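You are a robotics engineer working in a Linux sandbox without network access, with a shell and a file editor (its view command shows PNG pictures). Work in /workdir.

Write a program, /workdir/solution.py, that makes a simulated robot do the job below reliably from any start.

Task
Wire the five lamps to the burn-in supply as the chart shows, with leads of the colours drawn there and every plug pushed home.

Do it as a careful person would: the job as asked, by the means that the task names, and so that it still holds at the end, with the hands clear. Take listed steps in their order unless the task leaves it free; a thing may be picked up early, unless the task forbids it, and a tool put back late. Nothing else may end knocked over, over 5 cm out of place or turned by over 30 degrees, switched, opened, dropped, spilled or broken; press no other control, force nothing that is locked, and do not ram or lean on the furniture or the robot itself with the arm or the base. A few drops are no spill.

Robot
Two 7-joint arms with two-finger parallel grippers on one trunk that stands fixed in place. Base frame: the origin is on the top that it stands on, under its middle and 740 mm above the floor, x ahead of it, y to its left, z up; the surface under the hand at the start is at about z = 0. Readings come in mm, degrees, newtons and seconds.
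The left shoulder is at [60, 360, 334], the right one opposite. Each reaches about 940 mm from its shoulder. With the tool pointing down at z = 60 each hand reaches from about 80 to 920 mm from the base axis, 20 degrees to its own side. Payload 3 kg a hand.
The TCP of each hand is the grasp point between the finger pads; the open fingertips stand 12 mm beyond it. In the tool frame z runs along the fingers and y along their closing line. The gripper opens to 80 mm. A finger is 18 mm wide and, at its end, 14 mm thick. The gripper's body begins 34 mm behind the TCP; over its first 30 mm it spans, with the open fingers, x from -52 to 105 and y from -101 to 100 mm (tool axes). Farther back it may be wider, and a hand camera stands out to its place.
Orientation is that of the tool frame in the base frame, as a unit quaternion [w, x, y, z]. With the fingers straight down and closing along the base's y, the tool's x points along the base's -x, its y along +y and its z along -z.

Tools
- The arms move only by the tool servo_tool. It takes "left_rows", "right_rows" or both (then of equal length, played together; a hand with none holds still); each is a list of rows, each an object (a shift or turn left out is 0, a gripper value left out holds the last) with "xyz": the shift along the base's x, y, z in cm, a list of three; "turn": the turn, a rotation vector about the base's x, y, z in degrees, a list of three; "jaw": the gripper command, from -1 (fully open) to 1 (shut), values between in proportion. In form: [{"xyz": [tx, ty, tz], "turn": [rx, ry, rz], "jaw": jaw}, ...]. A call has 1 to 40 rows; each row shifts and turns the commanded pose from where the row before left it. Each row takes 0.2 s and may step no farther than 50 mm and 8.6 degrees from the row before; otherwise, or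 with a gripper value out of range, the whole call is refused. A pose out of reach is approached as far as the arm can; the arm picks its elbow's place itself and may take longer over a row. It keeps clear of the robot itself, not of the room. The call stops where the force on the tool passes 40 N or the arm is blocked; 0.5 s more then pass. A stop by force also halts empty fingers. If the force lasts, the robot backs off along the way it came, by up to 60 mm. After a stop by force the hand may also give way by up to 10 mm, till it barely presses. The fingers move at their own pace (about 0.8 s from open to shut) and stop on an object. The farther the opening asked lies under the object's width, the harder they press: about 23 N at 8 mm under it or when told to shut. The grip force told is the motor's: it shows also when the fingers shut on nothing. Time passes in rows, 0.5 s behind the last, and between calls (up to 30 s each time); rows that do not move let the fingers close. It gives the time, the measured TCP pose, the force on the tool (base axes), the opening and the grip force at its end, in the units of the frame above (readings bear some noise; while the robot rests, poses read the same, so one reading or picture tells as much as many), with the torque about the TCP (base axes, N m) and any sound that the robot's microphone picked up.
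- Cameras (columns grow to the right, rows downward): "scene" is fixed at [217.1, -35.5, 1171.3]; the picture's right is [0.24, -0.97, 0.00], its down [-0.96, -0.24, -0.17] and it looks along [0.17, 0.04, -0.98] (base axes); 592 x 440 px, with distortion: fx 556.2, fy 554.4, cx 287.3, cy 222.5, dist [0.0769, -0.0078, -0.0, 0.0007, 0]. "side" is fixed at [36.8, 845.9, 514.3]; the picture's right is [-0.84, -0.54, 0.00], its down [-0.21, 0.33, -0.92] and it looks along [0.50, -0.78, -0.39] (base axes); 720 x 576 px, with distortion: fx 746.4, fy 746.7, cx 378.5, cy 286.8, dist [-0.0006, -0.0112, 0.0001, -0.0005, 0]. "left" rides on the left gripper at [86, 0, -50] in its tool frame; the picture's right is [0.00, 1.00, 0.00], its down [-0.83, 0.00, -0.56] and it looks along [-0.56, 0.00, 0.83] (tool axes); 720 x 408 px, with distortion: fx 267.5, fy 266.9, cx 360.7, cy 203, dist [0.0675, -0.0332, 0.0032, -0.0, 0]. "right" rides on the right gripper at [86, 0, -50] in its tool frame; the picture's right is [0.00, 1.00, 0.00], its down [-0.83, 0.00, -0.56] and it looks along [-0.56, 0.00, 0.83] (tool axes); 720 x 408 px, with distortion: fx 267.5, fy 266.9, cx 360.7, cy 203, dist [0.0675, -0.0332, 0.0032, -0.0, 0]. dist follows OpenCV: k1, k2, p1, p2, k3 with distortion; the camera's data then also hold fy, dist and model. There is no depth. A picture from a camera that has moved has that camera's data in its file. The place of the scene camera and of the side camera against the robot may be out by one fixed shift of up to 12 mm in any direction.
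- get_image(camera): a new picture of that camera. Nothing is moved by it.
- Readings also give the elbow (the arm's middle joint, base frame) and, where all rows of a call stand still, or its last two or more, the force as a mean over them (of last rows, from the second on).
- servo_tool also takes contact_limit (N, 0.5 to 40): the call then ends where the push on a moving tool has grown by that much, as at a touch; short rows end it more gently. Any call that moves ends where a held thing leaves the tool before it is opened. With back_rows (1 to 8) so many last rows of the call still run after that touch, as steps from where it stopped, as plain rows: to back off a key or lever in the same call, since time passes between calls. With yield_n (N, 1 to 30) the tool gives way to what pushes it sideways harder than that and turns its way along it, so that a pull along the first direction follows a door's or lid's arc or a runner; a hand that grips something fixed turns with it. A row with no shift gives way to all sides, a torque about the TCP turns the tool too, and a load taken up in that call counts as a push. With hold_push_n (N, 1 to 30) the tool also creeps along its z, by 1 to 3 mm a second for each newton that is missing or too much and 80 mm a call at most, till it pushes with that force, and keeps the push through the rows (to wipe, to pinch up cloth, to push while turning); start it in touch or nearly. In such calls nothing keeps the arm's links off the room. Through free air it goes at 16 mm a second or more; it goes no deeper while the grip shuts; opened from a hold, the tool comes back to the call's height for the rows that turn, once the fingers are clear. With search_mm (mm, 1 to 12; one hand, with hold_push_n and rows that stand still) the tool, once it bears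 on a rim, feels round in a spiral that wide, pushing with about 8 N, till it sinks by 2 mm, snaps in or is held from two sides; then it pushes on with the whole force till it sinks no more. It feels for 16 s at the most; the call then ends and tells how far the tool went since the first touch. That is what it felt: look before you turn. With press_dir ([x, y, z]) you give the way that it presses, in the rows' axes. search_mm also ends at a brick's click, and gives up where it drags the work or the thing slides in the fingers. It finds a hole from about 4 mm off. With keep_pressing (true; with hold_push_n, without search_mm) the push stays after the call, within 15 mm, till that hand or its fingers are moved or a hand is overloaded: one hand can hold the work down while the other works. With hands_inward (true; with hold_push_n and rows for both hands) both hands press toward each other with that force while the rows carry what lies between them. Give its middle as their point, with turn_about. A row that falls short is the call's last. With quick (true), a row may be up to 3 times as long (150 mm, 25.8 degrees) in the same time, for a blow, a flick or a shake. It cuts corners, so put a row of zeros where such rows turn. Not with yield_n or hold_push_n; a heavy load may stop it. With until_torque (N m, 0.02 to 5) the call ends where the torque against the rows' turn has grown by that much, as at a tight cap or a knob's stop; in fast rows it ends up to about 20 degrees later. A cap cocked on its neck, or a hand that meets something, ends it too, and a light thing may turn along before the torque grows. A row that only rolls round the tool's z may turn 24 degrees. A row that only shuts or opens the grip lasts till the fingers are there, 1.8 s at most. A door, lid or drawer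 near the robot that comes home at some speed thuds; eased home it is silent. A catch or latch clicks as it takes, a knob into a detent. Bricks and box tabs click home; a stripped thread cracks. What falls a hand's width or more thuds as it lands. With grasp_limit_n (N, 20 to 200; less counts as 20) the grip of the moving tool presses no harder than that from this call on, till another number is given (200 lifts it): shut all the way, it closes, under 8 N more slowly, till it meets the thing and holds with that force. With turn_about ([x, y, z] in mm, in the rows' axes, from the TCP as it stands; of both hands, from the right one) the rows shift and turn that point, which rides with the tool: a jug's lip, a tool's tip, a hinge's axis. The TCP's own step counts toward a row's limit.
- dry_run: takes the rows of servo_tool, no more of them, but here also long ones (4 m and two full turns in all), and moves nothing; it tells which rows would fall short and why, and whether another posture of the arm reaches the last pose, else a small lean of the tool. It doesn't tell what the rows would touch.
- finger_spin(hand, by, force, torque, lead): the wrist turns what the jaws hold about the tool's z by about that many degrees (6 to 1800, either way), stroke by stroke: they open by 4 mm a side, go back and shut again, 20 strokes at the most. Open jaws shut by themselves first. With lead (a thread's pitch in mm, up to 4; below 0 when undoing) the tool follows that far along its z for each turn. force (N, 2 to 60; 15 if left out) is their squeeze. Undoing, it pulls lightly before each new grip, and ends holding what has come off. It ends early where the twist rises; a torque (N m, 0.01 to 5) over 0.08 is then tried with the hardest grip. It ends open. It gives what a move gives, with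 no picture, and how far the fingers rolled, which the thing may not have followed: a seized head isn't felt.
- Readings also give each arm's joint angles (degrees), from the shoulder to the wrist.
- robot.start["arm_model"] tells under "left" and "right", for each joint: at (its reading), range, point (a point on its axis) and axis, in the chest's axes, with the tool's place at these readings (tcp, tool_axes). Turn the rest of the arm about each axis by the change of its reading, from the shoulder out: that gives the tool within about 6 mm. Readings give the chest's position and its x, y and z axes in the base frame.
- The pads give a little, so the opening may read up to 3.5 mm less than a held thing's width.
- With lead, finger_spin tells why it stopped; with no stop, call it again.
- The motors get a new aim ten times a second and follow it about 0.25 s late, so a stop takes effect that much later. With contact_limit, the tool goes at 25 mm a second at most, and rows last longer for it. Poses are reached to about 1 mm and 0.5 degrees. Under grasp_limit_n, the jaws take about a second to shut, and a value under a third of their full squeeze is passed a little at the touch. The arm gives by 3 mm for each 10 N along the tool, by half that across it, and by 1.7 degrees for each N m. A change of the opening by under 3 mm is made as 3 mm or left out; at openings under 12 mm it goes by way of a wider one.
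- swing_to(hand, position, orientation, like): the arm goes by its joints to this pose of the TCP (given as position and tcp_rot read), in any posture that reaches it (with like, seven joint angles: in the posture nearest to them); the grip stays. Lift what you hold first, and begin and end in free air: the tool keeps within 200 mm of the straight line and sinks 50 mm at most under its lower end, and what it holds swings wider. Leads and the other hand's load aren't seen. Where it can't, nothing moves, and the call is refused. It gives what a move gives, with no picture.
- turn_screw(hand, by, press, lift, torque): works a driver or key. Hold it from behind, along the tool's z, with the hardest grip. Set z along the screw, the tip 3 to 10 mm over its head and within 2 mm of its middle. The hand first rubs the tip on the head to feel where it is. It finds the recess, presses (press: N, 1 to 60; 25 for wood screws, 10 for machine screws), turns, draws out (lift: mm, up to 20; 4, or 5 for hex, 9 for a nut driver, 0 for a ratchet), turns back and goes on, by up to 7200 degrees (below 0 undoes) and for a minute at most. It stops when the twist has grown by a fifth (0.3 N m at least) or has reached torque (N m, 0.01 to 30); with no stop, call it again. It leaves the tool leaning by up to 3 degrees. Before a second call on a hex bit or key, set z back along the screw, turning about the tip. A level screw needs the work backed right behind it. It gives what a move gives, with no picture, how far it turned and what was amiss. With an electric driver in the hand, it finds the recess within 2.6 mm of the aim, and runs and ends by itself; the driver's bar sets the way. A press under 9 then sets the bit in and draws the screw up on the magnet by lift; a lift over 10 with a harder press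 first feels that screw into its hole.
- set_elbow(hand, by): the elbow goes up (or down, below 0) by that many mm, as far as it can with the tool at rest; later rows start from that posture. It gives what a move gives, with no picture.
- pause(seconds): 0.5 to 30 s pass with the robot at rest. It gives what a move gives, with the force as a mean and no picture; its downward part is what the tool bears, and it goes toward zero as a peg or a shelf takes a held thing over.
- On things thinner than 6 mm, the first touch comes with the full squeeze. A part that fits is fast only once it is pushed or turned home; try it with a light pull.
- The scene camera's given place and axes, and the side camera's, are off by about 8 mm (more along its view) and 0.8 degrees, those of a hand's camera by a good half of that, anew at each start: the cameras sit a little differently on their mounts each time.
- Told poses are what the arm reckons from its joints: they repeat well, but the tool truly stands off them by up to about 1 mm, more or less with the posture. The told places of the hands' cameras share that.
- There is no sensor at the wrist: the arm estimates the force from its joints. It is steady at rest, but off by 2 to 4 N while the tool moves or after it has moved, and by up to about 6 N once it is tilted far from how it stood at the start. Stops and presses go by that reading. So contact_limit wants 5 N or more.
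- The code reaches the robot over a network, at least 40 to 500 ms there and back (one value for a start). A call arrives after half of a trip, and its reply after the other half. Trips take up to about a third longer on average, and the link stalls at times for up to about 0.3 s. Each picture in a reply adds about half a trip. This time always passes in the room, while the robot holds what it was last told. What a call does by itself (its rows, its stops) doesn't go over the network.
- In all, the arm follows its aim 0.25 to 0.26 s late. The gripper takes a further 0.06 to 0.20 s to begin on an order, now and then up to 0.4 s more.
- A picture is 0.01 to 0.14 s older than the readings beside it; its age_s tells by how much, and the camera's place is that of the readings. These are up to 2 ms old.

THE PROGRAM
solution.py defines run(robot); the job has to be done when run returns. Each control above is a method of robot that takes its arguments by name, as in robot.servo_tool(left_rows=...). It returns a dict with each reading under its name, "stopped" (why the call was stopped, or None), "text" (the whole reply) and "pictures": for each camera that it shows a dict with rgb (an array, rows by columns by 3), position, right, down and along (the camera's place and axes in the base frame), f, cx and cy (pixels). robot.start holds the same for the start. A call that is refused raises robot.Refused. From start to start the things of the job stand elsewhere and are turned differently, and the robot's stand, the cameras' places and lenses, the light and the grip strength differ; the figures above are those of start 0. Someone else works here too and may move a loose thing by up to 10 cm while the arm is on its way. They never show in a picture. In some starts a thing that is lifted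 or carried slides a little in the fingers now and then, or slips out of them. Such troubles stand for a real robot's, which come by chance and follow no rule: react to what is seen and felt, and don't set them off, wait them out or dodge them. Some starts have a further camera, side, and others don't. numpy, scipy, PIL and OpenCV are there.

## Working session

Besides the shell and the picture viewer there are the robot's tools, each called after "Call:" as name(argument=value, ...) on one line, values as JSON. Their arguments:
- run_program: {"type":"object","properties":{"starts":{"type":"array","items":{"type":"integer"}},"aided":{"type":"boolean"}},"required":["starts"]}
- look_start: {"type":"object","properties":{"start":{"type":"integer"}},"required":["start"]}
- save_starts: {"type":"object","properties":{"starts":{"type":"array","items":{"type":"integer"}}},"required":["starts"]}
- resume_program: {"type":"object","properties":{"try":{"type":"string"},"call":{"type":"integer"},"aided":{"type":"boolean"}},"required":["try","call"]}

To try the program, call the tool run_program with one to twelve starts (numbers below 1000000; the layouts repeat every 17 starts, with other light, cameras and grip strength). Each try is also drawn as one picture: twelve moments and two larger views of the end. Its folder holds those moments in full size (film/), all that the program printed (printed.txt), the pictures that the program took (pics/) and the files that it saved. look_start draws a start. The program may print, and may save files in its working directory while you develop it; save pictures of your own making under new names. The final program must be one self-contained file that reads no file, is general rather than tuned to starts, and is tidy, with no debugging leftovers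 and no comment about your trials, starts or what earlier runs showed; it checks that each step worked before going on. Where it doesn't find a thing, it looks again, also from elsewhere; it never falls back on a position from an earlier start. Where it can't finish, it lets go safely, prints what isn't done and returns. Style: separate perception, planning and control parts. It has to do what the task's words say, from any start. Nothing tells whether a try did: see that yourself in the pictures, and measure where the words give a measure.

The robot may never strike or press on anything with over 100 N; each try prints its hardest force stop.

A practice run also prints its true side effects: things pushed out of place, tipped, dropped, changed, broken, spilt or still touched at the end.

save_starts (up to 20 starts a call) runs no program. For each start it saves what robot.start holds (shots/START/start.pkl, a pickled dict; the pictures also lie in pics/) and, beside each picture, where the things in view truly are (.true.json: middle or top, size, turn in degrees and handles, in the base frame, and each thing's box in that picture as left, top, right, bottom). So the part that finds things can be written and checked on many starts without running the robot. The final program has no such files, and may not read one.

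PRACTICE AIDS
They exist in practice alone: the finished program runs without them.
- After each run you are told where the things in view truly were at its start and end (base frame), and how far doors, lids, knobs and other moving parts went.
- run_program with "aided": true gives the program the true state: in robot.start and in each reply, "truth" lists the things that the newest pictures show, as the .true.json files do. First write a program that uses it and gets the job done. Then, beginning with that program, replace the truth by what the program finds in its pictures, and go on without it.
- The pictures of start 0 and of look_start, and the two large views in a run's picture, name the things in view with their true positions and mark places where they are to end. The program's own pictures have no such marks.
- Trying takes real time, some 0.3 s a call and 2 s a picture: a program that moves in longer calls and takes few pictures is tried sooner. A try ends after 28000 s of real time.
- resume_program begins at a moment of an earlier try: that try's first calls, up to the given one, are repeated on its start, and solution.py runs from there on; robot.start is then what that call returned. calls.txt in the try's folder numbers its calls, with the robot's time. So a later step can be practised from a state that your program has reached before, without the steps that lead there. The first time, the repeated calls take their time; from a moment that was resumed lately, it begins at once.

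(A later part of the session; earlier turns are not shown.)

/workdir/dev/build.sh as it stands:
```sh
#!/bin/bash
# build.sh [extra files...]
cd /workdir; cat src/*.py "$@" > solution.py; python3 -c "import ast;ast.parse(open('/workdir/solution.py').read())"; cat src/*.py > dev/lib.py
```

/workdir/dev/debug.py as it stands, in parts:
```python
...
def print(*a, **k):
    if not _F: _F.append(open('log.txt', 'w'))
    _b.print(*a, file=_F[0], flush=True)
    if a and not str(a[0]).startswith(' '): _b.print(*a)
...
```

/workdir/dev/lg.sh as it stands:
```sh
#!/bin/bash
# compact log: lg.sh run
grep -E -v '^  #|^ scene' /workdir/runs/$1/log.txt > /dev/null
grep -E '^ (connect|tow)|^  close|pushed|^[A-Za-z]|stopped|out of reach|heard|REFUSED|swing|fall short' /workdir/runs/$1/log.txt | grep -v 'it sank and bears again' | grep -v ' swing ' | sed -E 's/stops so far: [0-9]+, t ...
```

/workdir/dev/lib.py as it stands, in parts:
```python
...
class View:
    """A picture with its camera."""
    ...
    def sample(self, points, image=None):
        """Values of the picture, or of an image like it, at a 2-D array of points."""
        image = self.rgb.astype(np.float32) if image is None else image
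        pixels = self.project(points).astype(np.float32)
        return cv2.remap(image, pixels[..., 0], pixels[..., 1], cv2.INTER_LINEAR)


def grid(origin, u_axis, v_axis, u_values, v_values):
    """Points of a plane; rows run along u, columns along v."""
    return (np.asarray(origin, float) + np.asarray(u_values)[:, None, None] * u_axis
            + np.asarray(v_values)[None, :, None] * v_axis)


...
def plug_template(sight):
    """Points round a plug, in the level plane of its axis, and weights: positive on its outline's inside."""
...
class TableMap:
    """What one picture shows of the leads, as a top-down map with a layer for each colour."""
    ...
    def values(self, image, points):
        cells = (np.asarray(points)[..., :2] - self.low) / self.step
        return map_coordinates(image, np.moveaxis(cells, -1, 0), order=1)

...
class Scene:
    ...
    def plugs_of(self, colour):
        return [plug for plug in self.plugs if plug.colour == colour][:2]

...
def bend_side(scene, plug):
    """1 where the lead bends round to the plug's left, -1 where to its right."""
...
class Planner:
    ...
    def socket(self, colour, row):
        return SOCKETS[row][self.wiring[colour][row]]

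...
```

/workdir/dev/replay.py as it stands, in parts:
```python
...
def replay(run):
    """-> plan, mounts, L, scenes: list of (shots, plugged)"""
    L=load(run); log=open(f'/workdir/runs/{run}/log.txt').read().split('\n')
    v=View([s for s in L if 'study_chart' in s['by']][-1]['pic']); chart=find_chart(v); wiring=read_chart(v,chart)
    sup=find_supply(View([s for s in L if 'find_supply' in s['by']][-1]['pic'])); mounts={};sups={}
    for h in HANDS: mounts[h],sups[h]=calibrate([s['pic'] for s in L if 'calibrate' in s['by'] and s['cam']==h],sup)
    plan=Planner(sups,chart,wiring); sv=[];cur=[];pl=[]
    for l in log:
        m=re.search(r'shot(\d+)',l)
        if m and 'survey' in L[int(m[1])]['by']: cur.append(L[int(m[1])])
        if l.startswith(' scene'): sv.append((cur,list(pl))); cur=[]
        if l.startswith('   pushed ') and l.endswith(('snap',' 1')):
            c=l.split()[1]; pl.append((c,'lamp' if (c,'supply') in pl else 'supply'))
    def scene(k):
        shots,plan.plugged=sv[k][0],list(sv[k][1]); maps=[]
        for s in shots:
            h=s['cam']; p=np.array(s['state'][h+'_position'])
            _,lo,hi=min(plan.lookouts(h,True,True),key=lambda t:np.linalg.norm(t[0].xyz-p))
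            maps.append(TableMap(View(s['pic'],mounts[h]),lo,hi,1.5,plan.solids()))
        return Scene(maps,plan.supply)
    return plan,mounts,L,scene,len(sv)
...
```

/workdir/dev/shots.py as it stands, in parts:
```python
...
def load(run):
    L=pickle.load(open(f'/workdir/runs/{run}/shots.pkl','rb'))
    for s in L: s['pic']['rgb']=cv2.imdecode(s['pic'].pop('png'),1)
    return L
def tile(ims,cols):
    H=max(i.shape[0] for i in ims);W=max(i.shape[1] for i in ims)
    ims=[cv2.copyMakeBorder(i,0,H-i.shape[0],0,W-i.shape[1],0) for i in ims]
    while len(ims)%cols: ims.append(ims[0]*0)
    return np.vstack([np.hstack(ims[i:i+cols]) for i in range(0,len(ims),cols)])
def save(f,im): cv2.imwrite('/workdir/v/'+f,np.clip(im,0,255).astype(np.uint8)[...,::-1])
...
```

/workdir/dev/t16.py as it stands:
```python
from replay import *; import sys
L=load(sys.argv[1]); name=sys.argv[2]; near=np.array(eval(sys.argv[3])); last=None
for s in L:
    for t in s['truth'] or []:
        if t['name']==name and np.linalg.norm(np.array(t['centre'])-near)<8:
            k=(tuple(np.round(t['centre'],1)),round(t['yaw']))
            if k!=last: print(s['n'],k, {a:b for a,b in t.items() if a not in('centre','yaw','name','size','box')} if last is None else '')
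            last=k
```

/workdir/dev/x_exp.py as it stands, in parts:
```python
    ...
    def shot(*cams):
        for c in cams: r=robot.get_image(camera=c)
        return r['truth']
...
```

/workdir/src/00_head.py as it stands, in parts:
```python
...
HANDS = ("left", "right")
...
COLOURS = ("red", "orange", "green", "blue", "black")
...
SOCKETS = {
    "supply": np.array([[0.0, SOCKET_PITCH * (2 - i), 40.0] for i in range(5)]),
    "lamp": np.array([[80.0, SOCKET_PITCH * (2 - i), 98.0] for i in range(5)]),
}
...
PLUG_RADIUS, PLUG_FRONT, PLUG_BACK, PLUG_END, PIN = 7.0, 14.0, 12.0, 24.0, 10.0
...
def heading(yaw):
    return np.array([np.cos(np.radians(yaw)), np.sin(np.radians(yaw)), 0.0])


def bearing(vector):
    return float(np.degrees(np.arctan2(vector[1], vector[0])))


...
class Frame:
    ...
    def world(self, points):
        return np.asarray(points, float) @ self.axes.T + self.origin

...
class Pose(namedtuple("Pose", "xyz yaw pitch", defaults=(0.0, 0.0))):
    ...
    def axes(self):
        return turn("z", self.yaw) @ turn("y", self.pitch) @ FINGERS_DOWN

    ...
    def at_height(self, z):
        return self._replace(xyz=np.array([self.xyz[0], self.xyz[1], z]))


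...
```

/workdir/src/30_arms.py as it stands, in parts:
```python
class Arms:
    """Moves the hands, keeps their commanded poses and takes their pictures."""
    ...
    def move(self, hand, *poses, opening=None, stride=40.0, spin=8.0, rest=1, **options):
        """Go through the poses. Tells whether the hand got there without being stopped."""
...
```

View /workdir/v/a.png

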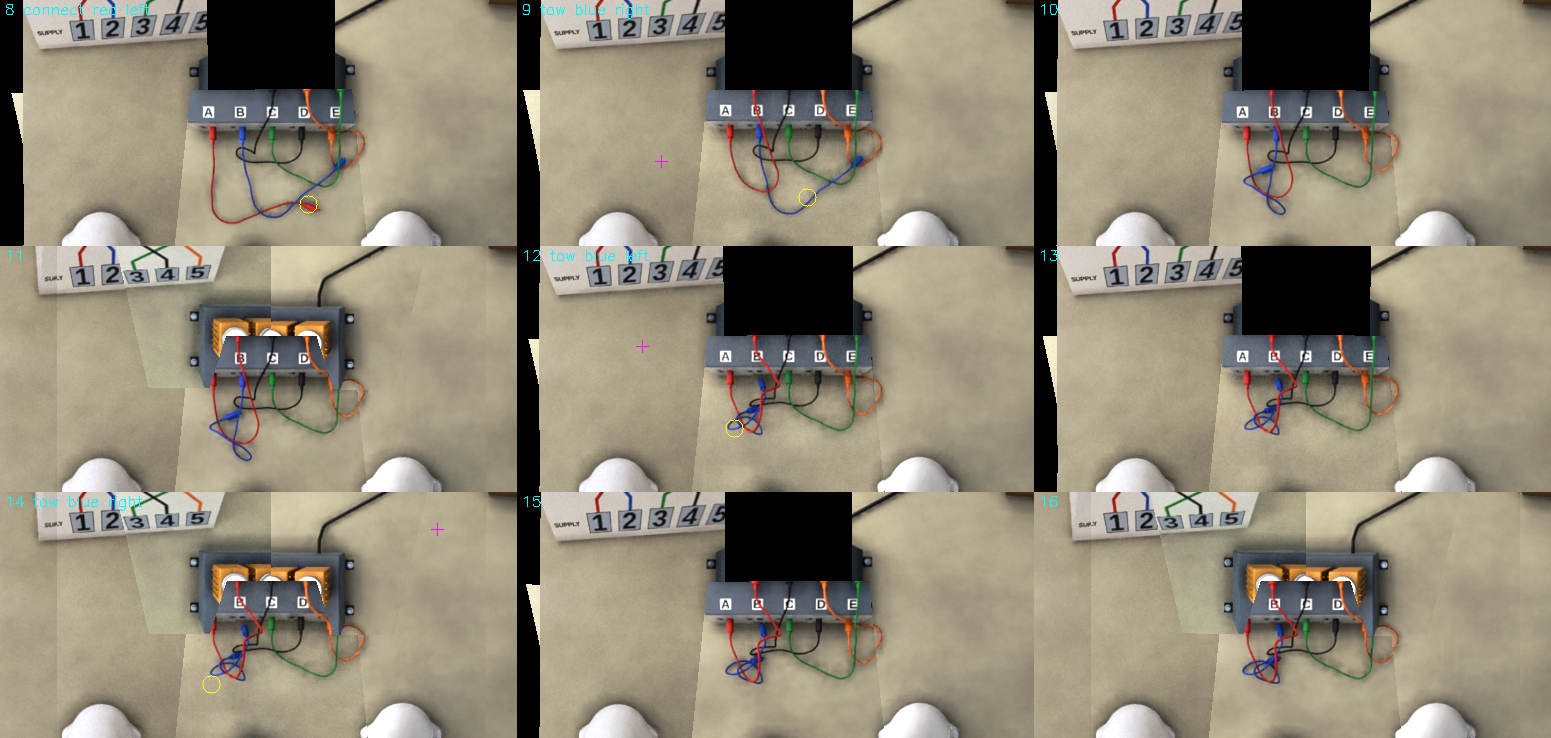

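```bash
cd /workdir; for s in 23 29 30; do echo == $s; dev/lg.sh 015_start$s 150 | grep -v "^ close '" | grep -v "changed by as much\|stopped in row . (.* hand): the force on the tool c\|pushed again\|dry"; done; cd dev; python3 t16.py 015_start23 'black plug' '(366,-115,40)';  python3 maps.py 015_start23 0 20 4 3.0
```

```text
== 23
 connect 'black', 'left', ([402.1, 439. , 14.5]), yaw=13.0), cost=0.4, yaw=13.0) supply [199.3 193.1 7. ]
 pushed black left [ 0. -0.1 0. ] 1
 connect 'green', 'right', ([ 422.8, -332.6, 14.5]), yaw=0.4), opening=48.0, cost=1.7, yaw=12.4) supply [241.5 167.4 7. ]
 pushed green right [-0.6 0.1 2. ] 1
 connect 'black', 'right', ([195.5, 168.2, 14.5]), yaw=95.4), cost=0.7, yaw=95.4) lamp None
 pushed black right [ 1.3 0.5 -1. ] 1
 connect 'orange', 'right', ([ 450.6, -385. , 14.5]), yaw=20.3), cost=0.5, yaw=20.3) supply [ 429.9 -508.8 7. ]
 pushed orange right [2.9 0. 1.1] 1
 connect 'orange', 'right', ([ 398.8, -485.2, 14.5]), yaw=-63.2), cost=0.6, yaw=-63.2) lamp None
 pushed orange right [ 1.4 0.6 -0.6] 1
 connect 'green', 'right', ([256.4, 128.7, 14.5]), yaw=110.7), cost=0.3, yaw=110.7) lamp None
 pushed green right [3.1 0.3 2.5] 1
 connect 'red', 'left', ([466.8, 232.9, 14.5]), yaw=-17.5), opening=60.0, cost=2.2, yaw=-17.5) supply [ 172.3 -214.4 7. ]
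 pushed red left [3.2 0.3 1.2] 1
 connect 'blue', 'right', ([370.3, 257.3, 14.5]), yaw=-3.8), cost=0.8, yaw=-3.8) supply [ 155.9 -207.1 7. ]
 pushed blue right [-0.3 0.3 1.2] 1
 connect 'blue', 'left', ([ 175.2, -182.1, 14.5]), yaw=-109.0), opening=78.0, cost=2.7, yaw=-109.0) lamp None
 #243 servo l t=951 p=[451.2, 80.1, 104.6] w=13.3 j=[-72, -37, 113, 138, 56, 40, -2] heard: snap
 pushed blue left [ 6.4 0.5 -0.9] 1
 tow 'red', 'left', ([234.2, -55.5, 13. ]), yaw=-37.1), cost=2.1, yaw=322.8, ahead=115.0) ([ 202.4, -162.5, 7. ]), yaw=-103.5)
 tow 'red', 'left', ([254.1, -70.7, 13. ]), yaw=-37.2), cost=1.6, yaw=322.7, ahead=61.0) ([ 202.4, -162.5, 7. ]), yaw=-103.5)
 connect 'red', 'left', ([ 267.1, -160.1, 14.5]), yaw=-10.3), cost=3.6, yaw=-10.3) lamp None
REGRIP
 pushed red left [1. 0.3 1. ] 0
FAILED push red lamp
 connect 'red', 'left', ([ 215.7, -168. , 14.5]), yaw=-144.8), cost=0.7, yaw=-144.8) lamp None
 #351 servo l t=1302 p=[447.4, 14.9, 103.6] w=14.1 j=[17, 20, 23, 133, -15, 30, 52] heard: snap
 pushed red left [ 2.7 0.3 -1.9] 1
inspect 0 [1.0, 1.0, 0.7, 1.0, 1.0, 1.0, 1.0, 1.0, 1.0, 1.0]
done in 13
 #403 swing_to REFUSED it found no way there; nothing moved
real time 998 cpu 26
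== 29
 connect 'red', 'left', ([335.7, 146.2, 14.5]), yaw=-42.5), opening=48.0, cost=1.9, yaw=-30.5) supply [ 220. -182.4 7. ]
MISSED red True
 connect 'red', 'right', ([336.4, 142.4, 14.5]), yaw=-15.1), opening=48.0, cost=3.5, yaw=-27.1) supply [ 220. -182.4 7. ]
MISSED red True
 tow 'red', 'right', ([280. , 181.9, 13. ]), yaw=153.0), cost=1.7, yaw=513.0, ahead=-61.0) ([ 200., -150., 7.]), yaw=-90)
 tow 'red', 'right', ([ 551. , -326.4, 13. ]), yaw=74.2), cost=4.0, yaw=74.2, ahead=60.0) ([ 600., -450., 7.]), yaw=60)
 close None
MISSED red False
 #96 servo r t=278 p=[320.8, -49.5, 379.1] w=79.7 j=[-23, -29, 55, 125, 33, 98, 20] heard: thud
 connect 'red', 'right', ([ 623.2, -337.6, 14.5]), yaw=-82.8), cost=1.0, yaw=-82.8) supply [ 220. -182.4 7. ]
 pushed red right [ 0.2 -0.1 1.5] 1
 connect 'blue', 'left', ([468.4, 233.1, 14.5]), yaw=-0.9), cost=1.3, yaw=-0.9) supply [401.4 350.3 7. ]
 pushed blue left [ 1.7 -0.4 0.9] 1
 connect 'blue', 'left', ([381. , 322.1, 14.5]), yaw=51.2), cost=0.4, yaw=51.2) lamp None
 pushed blue left [ 0.5 -0.5 1.2] 1
 connect 'red', 'left', ([ 239. , -181.5, 14.5]), yaw=-94.2), cost=0.6, yaw=-94.2) lamp None
 pushed red left [-0.2 -0.6 -1. ] 1
 connect 'black', 'left', ([468.9, 412.7, 14.5]), yaw=-37.2), cost=0.4, yaw=-37.2) supply [172.4 179.9 7. ]
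 pushed black left [ 0.9 -0.3 2.1] 1
 connect 'green', 'right', ([ 595.1, -407.2, 14.5]), yaw=30.0), cost=0.3, yaw=30.0) supply [283.4 285.3 7. ]
 pushed green right [ 2.5 -0.2 2.3] 1
 connect 'black', 'right', ([168.5, 155.1, 14.5]), yaw=100.7), cost=0.9, yaw=100.7) lamp None
 pushed black right [-0.9 -0. 0.7] 1
 connect 'orange', 'right', ([ 412.4, -392. , 14.5]), yaw=3.7), cost=0.4, yaw=3.7) supply [ 430.7 -507.9 7. ]
 pushed orange right [-0. -0.4 0.5] 1
 connect 'orange', 'right', ([ 404.8, -493.3, 14.5]), yaw=-63.2), cost=0.7, yaw=-63.2) lamp None
 pushed orange right [ 2.3 0.1 -0.6] 1
 connect 'green', 'right', ([316.7, 251.8, 14.5]), yaw=69.8), cost=0.5, yaw=69.8) lamp None
 pushed green right [2. 0.3 1.3] 1
inspect 0 [1.0, 1.0, 1.0, 1.0, 0.9, 1.0, 0.3, 0.5, 1.0, 1.0]
done in 14
real time 854 cpu 33
== 30
 connect 'black', 'left', ([368.5, 476.3, 14.5]), yaw=15.8), cost=0.3, yaw=15.8) supply [198.5 186.5 7. ]
 pushed black left [ 2.1 0.3 -0.2] 1
 tow 'green', 'right', ([ 470. , -292.3, 13. ]), yaw=23.8), cost=1.9, yaw=23.8, ahead=91.0) ([ 500., -450., 7.]), yaw=30)
 connect 'green', 'right', ([ 509.2, -466.2, 14.5]), yaw=10.4), cost=0.3, yaw=10.4) supply [ 340.5 -340.4 7. ]
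 pushed green right [1. 0.3 0.8] 1
 connect 'black', 'right', ([178.5, 154.1, 14.5]), yaw=102.9), cost=0.8, yaw=102.9) lamp None
 pushed black right [1. 0.6 0.9] 1
 connect 'orange', 'right', ([ 541.9, -323.9, 14.5]), yaw=20.7), cost=0.4, yaw=20.7) supply [ 483.7 -439.4 7. ]
 pushed orange right [3. 0.6 3.3] 1
 connect 'orange', 'right', ([ 449.8, -426.5, 14.5]), yaw=-56.6), cost=0.6, yaw=-56.6) lamp None
 pushed orange right [ 2. 1.1 -0.1] 1
 connect 'green', 'left', ([ 340.8, -342.9, 14.5]), yaw=-85.2), cost=1.0, yaw=-85.2) lamp None
 pushed green left [ 2.2 0.6 -1.4] 1
 connect 'blue', 'left', ([507.8, 339.1, 14.5]), yaw=-3.7), cost=0.5, yaw=-3.7) supply [ 175.2 -172. 7. ]
 pushed blue left [0.6 0.3 1.3] 1
 tow 'red', 'left', ([378.8, 329.9, 13. ]), yaw=-61.3), cost=2.3, yaw=298.6, ahead=115.0) ([400., 350., 7.]), yaw=-60)
 #224 servo l t=737 p=[378.0, 332.1, 12.3] w=27.7 j=[-13, 20, 3, 159, -66, 2, -6] stopped in row 5 (left hand): the force on the tool passed its limit
 connect 'red', 'left', ([383.8, 354.3, 14.5]), yaw=-47.3), cost=0.5, yaw=-47.3) supply [433.1 457.5 7. ]
 #253 servo l t=877 p=[365.4, 130.0, 47.2] w=13.3 j=[-78, -27, 128, 152, 63, 24, -9] heard: snap 
 pushed red left [ 0.2 0.6 -0.3] 1
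 connect 'red', 'left', ([414.9, 464.2, 14.5]), yaw=69.1), cost=0.4, yaw=69.1) lamp None
 pushed red left [-0.5 1.1 0.5] 1
 connect 'blue', 'left', ([ 159.3, -146.1, 14.5]), yaw=-147.6), cost=1.3, yaw=-147.6) lamp None
 pushed blue left [ 0.2 1. -0.3] 1
inspect 0 [1.0, 1.0, 0.6, 1.0, 1.0, 1.0, 1.0, 0.5, 1.0, 1.0]
 #314 swing_to REFUSED it found no way there; nothing moved
done in 12
real time 784 cpu 30
51 ((366.0, -115.0, 40.0), -90) {'tilt': 89, 'foot_top_z': [33.0, 47.0]}
69 ((366.0, -115.0, 40.0), -91) 
163 ((366.0, -115.0, 40.0), -90) 
308 ((364.0, -114.0, 41.0), -93) 
330 ((364.0, -115.0, 40.0), -90) 
```

View /workdir/v/a.png

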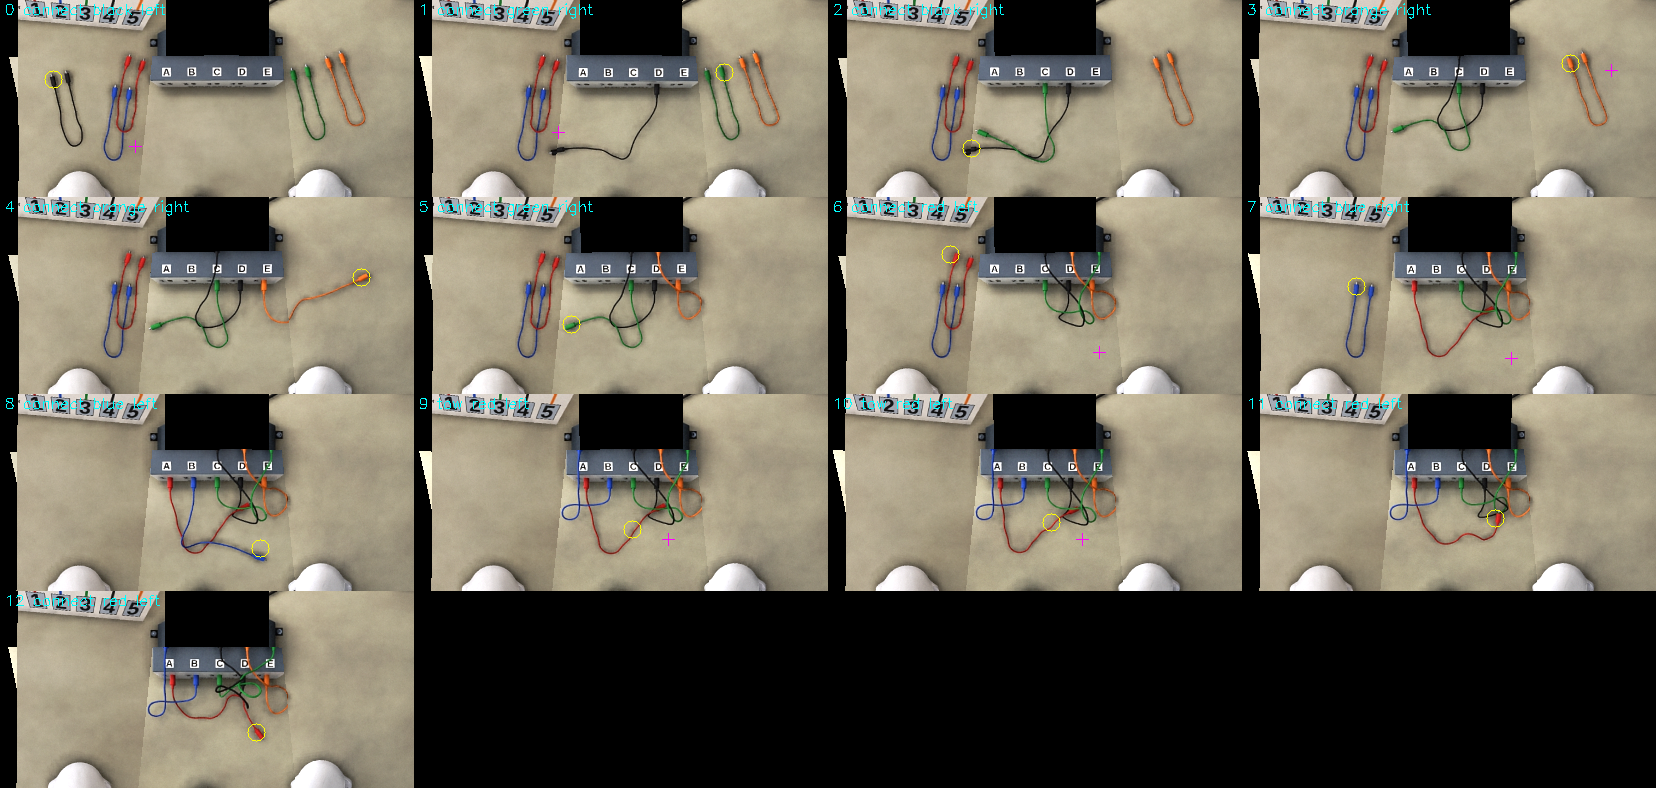

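```bash
cd /workdir; grep -A20 "^ tow Hold(colour='red'" runs/015_start29/log.txt | head -20 | cut -c1-190; grep -B3 -A3 "passed its limit" runs/015_start30/log.txt | cut -c1-330; ls runs/015_start29/pics | head -3; python3 -c "
import json;print(json.load(open('start0/pics/000_side.json')).keys())"
```

```text
 tow Hold(colour='red', hand='right', pose=Pose(xyz=array([280. , 181.9,  13. ]), yaw=153.01836519866526, pitch=0.0), opening=28.0, cost=1.7788276969843375, place=array([280. , 181.9,   7. ]
  #72 servo r t=179 p=[298.2, 167.6, 208.9] F=[1.0, -0.3, -0.3] w=79.6 j=[13, 24, 56, 119, -26, 50, -70]
  #73 servo r t=180 p=[279.3, 182.1, 108.3] F=[1.8, -0.3, 1.3] w=79.6 j=[24, 36, 45, 118, -38, 42, -60]
  #74 image right shot21
  close Hold(colour='red', hand='right', pose=Pose(xyz=array([279.4, 181.2,  13. ]), yaw=152.81664570377438, pitch=0.0), opening=28.0, cost=1.0, place=array([279.4, 181.2,   2. ]), yaw=512.8
  #75 servo r t=183 p=[279.8, 180.7, 30.2] F=[0.6, -0.7, 1.2] w=28.1 j=[30, 44, 37, 115, -45, 36, -56]
  #76 servo r t=185 p=[279.6, 181.1, 13.2] F=[-0.1, -0.9, 1.1] w=28.1 j=[31, 46, 35, 114, -47, 35, -55]
  #77 servo r t=187 p=[279.9, 181.2, 12.4] F=[-0.4, -1.2, 2.0] w=27.9 j=[31, 46, 35, 114, -47, 35, -55] stopped in row 5 (right hand): the force on the tool changed by as much as was asked; 
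  #78 servo r t=188 p=[279.9, 181.1, 13.5] F=[-0.2, -0.7, 0.9] w=28.1 j=[31, 46, 35, 114, -47, 35, -55]
  #79 servo r t=191 p=[279.9, 181.1, 13.4] F=[-0.3, -0.8, 0.9] w=2.9 j=[31, 46, 35, 114, -46, 35, -54]
  #80 servo r t=230 p=[199.3, -88.6, 35.3] F=[-0.1, -0.2, -0.1] w=2.9 j=[53, 12, -1, 168, -38, 0, 1]
  #81 servo r t=231 p=[199.5, -89.0, 22.1] F=[0.1, -0.5, -0.1] w=2.9 j=[61, 16, -8, 167, -40, -3, 3]
  #82 servo r t=234 p=[199.5, -88.4, 17.6] F=[0.9, -0.9, 0.1] w=2.9 j=[62, 17, -10, 166, -40, -4, 4]
  #83 servo r t=236 p=[199.5, -88.7, 17.3] F=[0.8, -0.9, -0.2] w=27.8 j=[63, 17, -10, 166, -40, -4, 4]
  #84 servo r t=238 p=[199.5, -89.2, 77.4] F=[0.6, 0.0, -1.0] w=27.8 j=[29, -1, 35, 172, 4, 8, -30]
  #85 servo r t=243 p=[320.1, -49.1, 380.4] F=[-0.5, -1.7, -1.0] w=79.7 j=[10, -18, 29, 126, 23, 91, 32]
  #86 image right shot22
  #87 servo r t=247 p=[430.0, -399.6, 380.3] F=[-0.9, 0.5, -1.5] w=79.7 j=[4, -33, -1, 145, -22, 71, -79]
  #88 image right shot23
  #89 swing r t=251 p=[170.0, -770.0, 560.3] F=[0.0, -0.1, -1.0] w=79.7 j=[-72, -22, -2, 108, -1, 94, -44]
  close Hold(colour='red', hand='left', pose=Pose(xyz=array([379.2, 331.4,  13. ]), yaw=-61.88380090782114, pitch=0.0), opening=28.0, cost=1.1906663160475057, place=array([379.2, 331.4,   2. ]), yaw=298.1161990921789, plug=None, ahead=0.0)
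  #222 servo l t=734 p=[378.6, 332.0, 31.0] F=[0.8, -1.1, 0.8] w=27.7 j=[-21, 15, 13, 163, -55, 4, -15]
  #223 servo l t=735 p=[378.2, 331.9, 14.6] F=[0.6, 0.9, 2.9] w=27.7 j=[-14, 19, 4, 160, -64, 2, -7]
  #224 servo l t=737 p=[378.0, 332.1, 12.3] F=[1.0, 1.0, 2.2] w=27.7 j=[-13, 20, 3, 159, -66, 2, -6] stops so far: 1, the hardest at 40 N stopped in row 5 (left hand): the force on the tool passed its limit at 40 N (the readings are from after the stop); the commanded pose is now the measured one
  #225 servo l t=738 p=[377.9, 331.9, 13.4] F=[1.6, 0.6, 0.6] w=27.7 j=[-13, 20, 4, 160, -65, 2, -6] stops so far: 1, the hardest at 40 N
  #226 servo l t=739 p=[377.9, 331.9, 13.4] F=[1.6, 0.7, 0.6] w=3.0 j=[-13, 20, 4, 160, -65, 2, -6] stops so far: 1, the hardest at 40 N
  #227 servo l t=776 p=[342.4, 449.8, 35.5] F=[0.7, 0.0, 1.5] w=3.0 j=[-31, 12, 0, 168, -49, 0, -42] stops so far: 1, the hardest at 40 N
000_left.json
000_left.png
000_right.json
dict_keys(['position', 'right', 'down', 'along', 'f', 'cx', 'cy', 'fy', 'dist', 'model', 'age_s'])
```

```bash
cd /workdir; cat > dev/x_hook.py <<'E'


def run(robot):
    arms = Arms(robot); hand = "right"; ims = []
    def snap():
        ims.append(robot.get_image(camera=hand)["pictures"][hand]["rgb"][::-1, ::-1])
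    snap()
    p = arms.aim[hand]
    arms.move(hand, p.at_height(17.5), contact_limit=8); snap()
    arms.move(hand, opening=28, rest=3); snap()
    arms.move(hand, p.at_height(45), stride=20); snap()
    arms.move(hand, p.at_height(77), stride=20); snap()
    arms.move(hand, p.at_height(150), stride=20); snap()
    cv2.imwrite("hook.png", np.vstack([np.hstack(ims[i:i + 2]) for i in (0, 2, 4)])[..., ::-1])
E
dev/build.sh dev/x_hook.py
```

```text
(no output)
```

Call:
resume_program(try="015_start29", call=80)

```text
start 29: the program ran to its end; ended at 242 s after 11 calls; force stops 0; side effects: bi red is still touched; picture: runs/016_start29/film.png
truly, at the start (base frame, mm): red lead middle [253.0, 232.0, 3.0]; red plug middle [365.0, 189.0, 7.0], turned -122.0 degrees; red plug middle [342.0, 151.0, 7.0], turned -122.0 degrees; blue lead middle [357.0, 241.0, 3.0]; blue plug middle [469.0, 232.0, 7.0], turned -91.0 degrees; blue plug middle [468.0, 188.0, 7.0], turned -91.0 degrees; green lead middle [482.0, -444.0, 3.0]; green plug middle [574.0, -367.0, 7.0], turned -60.0 degrees; green plug middle [595.0, -405.0, 7.0], turned -60.0 degrees; black lead middle [363.0, 465.0, 3.0]; black plug middle [470.0, 411.0, 7.0], turned -127.0 degrees; black plug middle [444.0, 376.0, 7.0], turned -127.0 degrees; orange lead middle [296.0, -419.0, 3.0]; orange plug middle [414.0, -391.0, 7.0], turned -87.0 degrees; orange plug middle [416.0, -435.0, 7.0], turned -87.0 degrees; wiring chart middle [679.0, 313.0, 133.0], turned -91.0 degrees
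truly, at the end (base frame, mm): red lead middle [238.0, 2.0, 98.0]; red plug middle [207.0, 160.0, 7.0], turned -169.0 degrees; red plug middle [197.0, -122.0, 86.0], turned -131.0 degrees; blue lead middle [357.0, 241.0, 3.0]; blue plug middle [469.0, 232.0, 7.0], turned -91.0 degrees; blue plug middle [468.0, 188.0, 7.0], turned -91.0 degrees; green lead middle [482.0, -444.0, 3.0]; green plug middle [574.0, -367.0, 7.0], turned -60.0 degrees; green plug middle [595.0, -405.0, 7.0], turned -60.0 degrees; black lead middle [363.0, 465.0, 3.0]; black plug middle [470.0, 411.0, 7.0], turned -127.0 degrees; black plug middle [444.0, 376.0, 7.0], turned -127.0 degrees; orange lead middle [296.0, -419.0, 3.0]; orange plug middle [414.0, -391.0, 7.0], turned -87.0 degrees; orange plug middle [416.0, -435.0, 7.0], turned -87.0 degrees
```

View /workdir/runs/016_start29/hook.png

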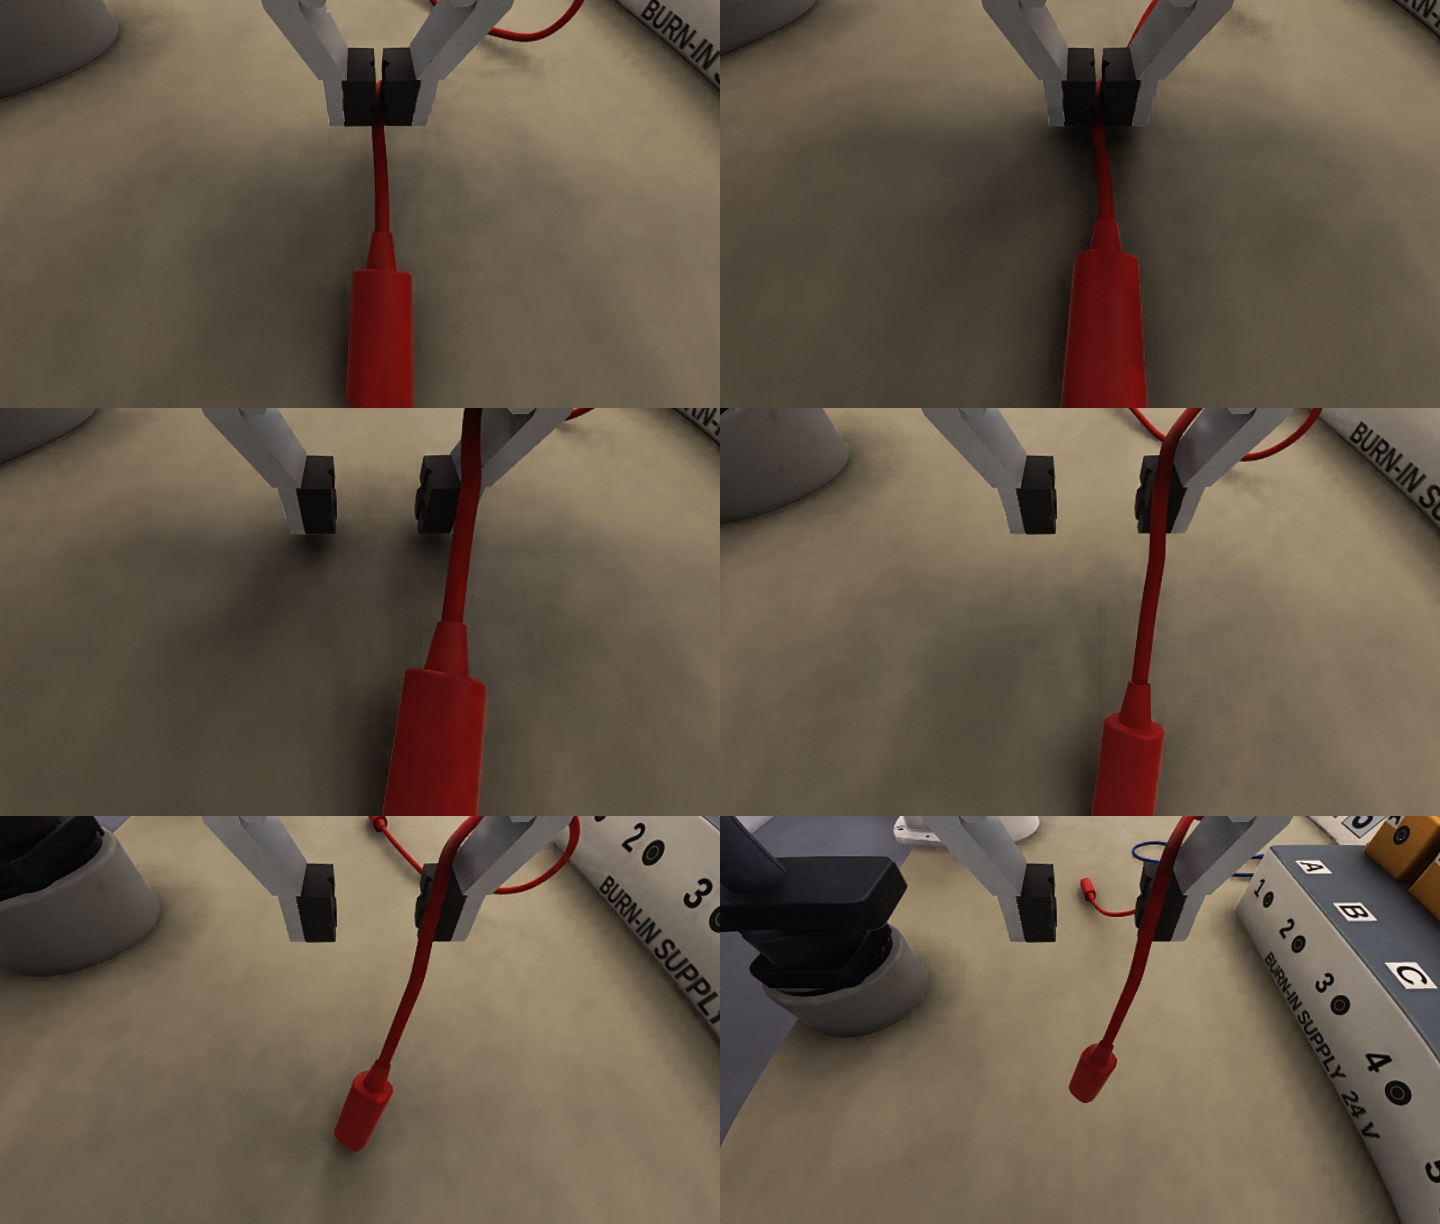

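```bash
cd /workdir; cat > dev/x_hook.py <<'E'


def run(robot):
    arms = Arms(robot); hand = min(HANDS, key=arms.opening); ims = []
    def snap():
        ims.append(cv2.resize(robot.get_image(camera=hand)["pictures"][hand]["rgb"][::-1, ::-1], None, fx=.66, fy=.66))
    p = arms.aim[hand]
    arms.move(hand, p.at_height(55), contact_limit=8); snap()
    arms.move(hand, opening=28, rest=3); snap()
    arms.move(hand, p.at_height(150), stride=20); snap()
    cv2.imwrite("hook.png", np.hstack(ims)[..., ::-1])
E
dev/build.sh dev/x_hook.py
cat > dev/t22.py <<'E'
# where the free plug lands against its spot
from replay import *; import sys,re
for run in sys.argv[1:]:
    plan,mounts,L,scene,n=replay(run); log=open(f'/workdir/runs/{run}/log.txt').read().split('\n'); k=-1; cur=None
    for l in log:
        if l.startswith(' scene'): k+=1
        m=re.search(r"^ connect Hold\(colour='(\w+)', hand='(\w+)'.*place=array\(\[([^]]*)\]\).* supply \[(.*)\]",l)
        if m: cur=[k,m[1],m[2],np.array(eval('['+m[3]+']')),np.array(m[4].split(),float),False]
        if cur and l.startswith('   pushed ') and l.endswith(' 1'): cur[5]=True
        m=re.search(r'shot(\d+)',l)
        if m and cur and cur[5] and 'survey' in L[int(m[1])]['by']:
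            kk,c,h,place,spot,_=cur; T=[t for t in L[int(m[1])]['truth'] if t['name']==c+' plug' and not abs(t['centre'][2]-40)<2]
            if not T: continue
            cur=None; sc=scene(kk); plug=min(sc.plugs_of(c),key=lambda p:np.linalg.norm(p.xyz-place)); side=bend_side(sc,plug)
            tail=plan.supply.world(plan.socket(c,'supply')*[0,1,0]+[-38,0,7]); ang=bearing(spot-tail)%360; e=np.array(T[0]['centre'])-spot
            print(run[-7:],c[:3],h[0],'bend',int(side),'ang',round(ang),'len',round(np.linalg.norm(spot-tail)),'nat' if side*np.sin(np.radians(ang))>0 else '---','spot',spot[:2].round(),'err',e.round(),'tilt',T[0]['tilt'])
        elif l.startswith(('FAILED','MISSED')): cur=None
E
cd dev; (python3 t22.py 015_start{17,19,23,24,28} > /tmp/a.txt & python3 t22.py 015_start{29,30,31,33} > /tmp/b.txt; wait); cat /tmp/a.txt /tmp/b.txt | sort -k5,5n -k7,7n
```

```text
start31 red l bend -1 ang 65 len 340 --- spot [486. 438.] err [-21. -25.   0.] tilt 90
start19 red l bend -1 ang 80 len 340 --- spot [404. 366.] err [-12. -24.   0.] tilt 90
start29 blu l bend -1 ang 80 len 340 --- spot [401. 350.] err [-19. -27.   0.] tilt 90
start19 gre r bend -1 ang 105 len 290 --- spot [269. 183.] err [ -5. -16.   0.] tilt 90
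start33 bla l bend -1 ang 105 len 290 --- spot [266. 266.] err [-18. -22.   1.] tilt 90
start17 bla l bend -1 ang 110 len 340 --- spot [225. 205.] err [17. 29.  0.] tilt 90
start19 bla l bend -1 ang 110 len 340 --- spot [228. 157.] err [ -8. -24.   0.] tilt 90
start31 bla l bend -1 ang 110 len 340 --- spot [226. 254.] err [-14. -30.   0.] tilt 90
start23 bla l bend -1 ang 115 len 340 --- spot [199. 193.] err [ -6. -22.   0.] tilt 90
start28 bla l bend -1 ang 120 len 240 --- spot [173.  94.] err [ 0. 30.  4.] tilt 72
start29 bla l bend -1 ang 120 len 340 --- spot [172. 180.] err [ -6. -23.   0.] tilt 90
start30 bla l bend -1 ang 120 len 290 --- spot [198. 186.] err [-22. -28.   0.] tilt 90
start19 blu l bend -1 ang 125 len 240 --- spot [206. 164.] err [-34. -42.   0.] tilt 90
start23 blu r bend -1 ang 230 len 290 nat spot [ 156. -207.] err [-6. 32.  0.] tilt 90
start23 red l bend -1 ang 240 len 340 nat spot [ 172. -214.] err [130.  83.   1.] tilt 85
start28 red r bend -1 ang 240 len 290 nat spot [ 146. -170.] err [ 1. 27.  0.] tilt 90
start17 red r bend -1 ang 245 len 290 nat spot [ 219. -182.] err [-14.  29.   0.] tilt 90
start24 red l bend -1 ang 245 len 290 nat spot [ 219. -181.] err [-15.  72.   0.] tilt 90
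start29 red r bend -1 ang 245 len 290 nat spot [ 220. -182.] err [18. -1.  1.] tilt 89
start31 blu l bend -1 ang 245 len 290 nat spot [ 220. -198.] err [-14.  62.   0.] tilt 90
start28 blu r bend -1 ang 270 len 340 nat spot [ 290. -324.] err [-38. 114.   7.] tilt 66
start30 gre r bend -1 ang 270 len 340 nat spot [ 340. -340.] err [-0. -3.  0.] tilt 90
start31 gre r bend -1 ang 270 len 340 nat spot [ 342. -340.] err [-20.  24.   0.] tilt 90
start33 gre r bend -1 ang 270 len 340 nat spot [ 342. -289.] err [-5. 16.  0.] tilt 90
start19 ora r bend -1 ang 280 len 340 nat spot [ 398. -563.] err [-25.  45.   1.] tilt 85
start17 ora r bend -1 ang 285 len 340 nat spot [ 429. -508.] err [-32.  17.   1.] tilt 90
start23 ora r bend -1 ang 285 len 340 nat spot [ 430. -509.] err [-31.  21.   1.] tilt 90
start29 ora r bend -1 ang 285 len 340 nat spot [ 431. -508.] err [-26.  14.   1.] tilt 90
start28 ora r bend -1 ang 295 len 340 nat spot [ 432. -489.] err [-33.   8.   0.] tilt 90
start30 ora r bend -1 ang 295 len 340 nat spot [ 484. -439.] err [-35.  10.   0.] tilt 90
start31 ora r bend -1 ang 300 len 340 nat spot [ 512. -424.] err [-38.  14.   0.] tilt 90
start24 blu l bend 1 ang 65 len 340 nat spot [488. 323.] err [-33. -16.   1.] tilt 90
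start30 red l bend 1 ang 75 len 340 nat spot [433. 458.] err [-19.  10.   0.] tilt 90
start29 gre r bend 1 ang 100 len 340 nat spot [283. 285.] err [ 33. -30.   0.] tilt 90
start23 gre r bend 1 ang 115 len 240 nat spot [242. 167.] err [ -0. -31.   0.] tilt 90
start24 bla l bend 1 ang 115 len 340 nat spot [200. 195.] err [-11. -27.   0.] tilt 90
start33 ora l bend 1 ang 115 len 290 nat spot [219. 183.] err [-15. -28.   0.] tilt 90
start17 gre r bend 1 ang 120 len 290 nat spot [196. 202.] err [ -6. -10.   0.] tilt 90
start17 blu r bend 1 ang 125 len 240 nat spot [204. 212.] err [-14.  -6.   0.] tilt 90
start33 red r bend 1 ang 205 len 240 --- spot [124.  79.] err [30. 62.  0.] tilt 90
start30 blu l bend 1 ang 235 len 290 --- spot [ 175. -172.] err [-17.  25.   0.] tilt 90
start33 blu l bend 1 ang 245 len 340 --- spot [ 198. -193.] err [26. 54.  0.] tilt 90
start28 gre r bend 1 ang 285 len 340 --- spot [ 377. -379.] err [-40.  23.   0.] tilt 90
```

Call:
resume_program(try="015_start29", call=80)

```text
start 29: the program ran to its end; ended at 237 s after 6 calls; force stops 0; side effects: none; picture: runs/017_start29/film.png
truly, at the start (base frame, mm): red lead middle [253.0, 232.0, 3.0]; red plug middle [365.0, 189.0, 7.0], turned -122.0 degrees; red plug middle [342.0, 151.0, 7.0], turned -122.0 degrees; blue lead middle [357.0, 241.0, 3.0]; blue plug middle [469.0, 232.0, 7.0], turned -91.0 degrees; blue plug middle [468.0, 188.0, 7.0], turned -91.0 degrees; green lead middle [482.0, -444.0, 3.0]; green plug middle [574.0, -367.0, 7.0], turned -60.0 degrees; green plug middle [595.0, -405.0, 7.0], turned -60.0 degrees; black lead middle [363.0, 465.0, 3.0]; black plug middle [470.0, 411.0, 7.0], turned -127.0 degrees; black plug middle [444.0,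 376.0, 7.0], turned -127.0 degrees; orange lead middle [296.0, -419.0, 3.0]; orange plug middle [414.0, -391.0, 7.0], turned -87.0 degrees; orange plug middle [416.0, -435.0, 7.0], turned -87.0 degrees; wiring chart middle [679.0, 313.0, 133.0], turned -91.0 degrees
truly, at the end (base frame, mm): red lead middle [243.0, 6.0, 14.0]; red plug middle [218.0, 163.0, 7.0], turned -167.0 degrees; red plug middle [194.0, -141.0, 7.0], turned 179.0 degrees; blue lead middle [357.0, 241.0, 3.0]; blue plug middle [469.0, 232.0, 7.0], turned -91.0 degrees; blue plug middle [468.0, 188.0, 7.0], turned -91.0 degrees; green lead middle [482.0, -444.0, 3.0]; green plug middle [574.0, -367.0, 7.0], turned -60.0 degrees; green plug middle [595.0, -405.0, 7.0], turned -60.0 degrees; black lead middle [363.0, 465.0, 3.0]; black plug middle [470.0, 411.0, 7.0], turned -127.0 degrees; black plug middle [444.0, 376.0, 7.0], turned -127.0 degrees; orange lead middle [296.0, -419.0, 3.0]; orange plug middle [414.0, -391.0, 7.0], turned -87.0 degrees; orange plug middle [416.0, -435.0, 7.0], turned -87.0 degrees
```

```bash
cd /workdir/dev; ./build.sh >/dev/null 2>&1; cd /workdir; dev/build.sh dev/debug.py; cd dev; cat > t23.py <<'E'
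# how far out does each seated plug look?
from replay import *; import sys,re,pickle,os
if not os.path.exists('t23.pkl'):
    D=[]
    for run in [f'015_start{k}' for k in (17,19,23,29,30,31,33)]+[f'014_start{k}' for k in (1,3,5,8,9,10)]:
        plan,mounts,L,scene,n=replay(run); s=[s for s in L if 'inspect' in s['by']][-1]
        D.append((run,s,mounts[s['cam']],plan.supplies[s['cam']],plan.wiring))
    pickle.dump(D,open('t23.pkl','wb'))
ims=[]
for run,s,mount,supply,wiring in pickle.load(open('t23.pkl','rb')):
    view=View(s['pic'],mount); out=[]
    for row in SOCKETS:
        middle=supply.world([-40,0,0]); T=TableMap(view,middle-[160,220,0],middle+[160,220,0],0.7,[],SOCKETS[row][0][2]); o=[]
        for c in COLOURS:
            place=supply.world(SOCKETS[row][wiring[c][row]]-[PLUG_FRONT,0,0]); pts,w=plug_template((place-view.position)@supply.axes)
            keep=pts[:,0]<0
            offs=np.arange(-6,4,.1); best=max(((T.values(T.shadowless[c],place+(pts[keep]+[dx,dy,0])@supply.axes.T)@w[keep],dx) for dx in offs for dy in (-2,-1,0,1,2)))
            o.append(best[1])
            t=min([t for t in s['truth'] if t['name']==c+' plug'],key=lambda t:np.linalg.norm(t['centre']-place))
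        out.append(np.array(o))
        if row=='supply': ims.append(np.clip(view.sample(grid(supply.world([0,0,40]),heading(0),heading(90),np.arange(20,-60,-.5),np.arange(170,-170,-.5))),0,255).astype(np.uint8))
    print(run[-7:],*out)
save('a.png',tile(ims[:8],2))
E
python3 t23.py
```

```text
start17 [-0.4 -5.5 -1.6  3.9 -0.1] [-2.1 -2.4 -6.  -5.6 -0.2]
start19 [-4.6 -3.4  0.3 -0.4  3.9] [-0.8 -1.2 -5.4 -5.7  3.3]
start23 [-1.  -5.4 -2.   3.9  3.9] [-2.3 -2.1 -3.  -6.  -1.8]
start29 [-0.6 -3.1 -1.4 -1.1 -0.1] [-1.3 -1.9 -5.8 -4.2 -1.1]
start30 [-4.3 -4.5 -1.7 -1.7  0.4] [-2.1 -2.2 -6.  -6.   1.6]
start31 [ 0.6 -4.3 -1.7 -2.  -0. ] [-2.3 -1.9 -5.6 -6.   1.8]
start33 [-2.9 -1.2 -1.4 -5.1  0.3] [-1.7 -2.2 -4.3 -4.7 -0.5]
_start1 [-0.4 -3.9 -2.6 -3.4  3.9] [-3.1 -3.3 -6.  -6.  -1.1]
_start3 [-1.1 -3.7 -1.7 -0.5 -0.2] [-2.2 -2.7 -6.  -3.7  1.5]
_start5 [-1.4 -1.1 -2.4 -0.7  0.6] [-2.  -1.6 -6.  -6.   0.5]
_start8 [-0.2 -2.8 -1.  -0.7  0.6] [-1.4 -1.2 -6.  -6.  -0.8]
_start9 [-1.  -2.5 -2.7 -0.8  3.9] [-1.6 -2.6 -3.1 -6.  -0.1]
start10 [-2.4 -0.4 -1.1 -1.9 -1.7] [-1.4 -1.9 -4.5 -4.2 -1.1]
```

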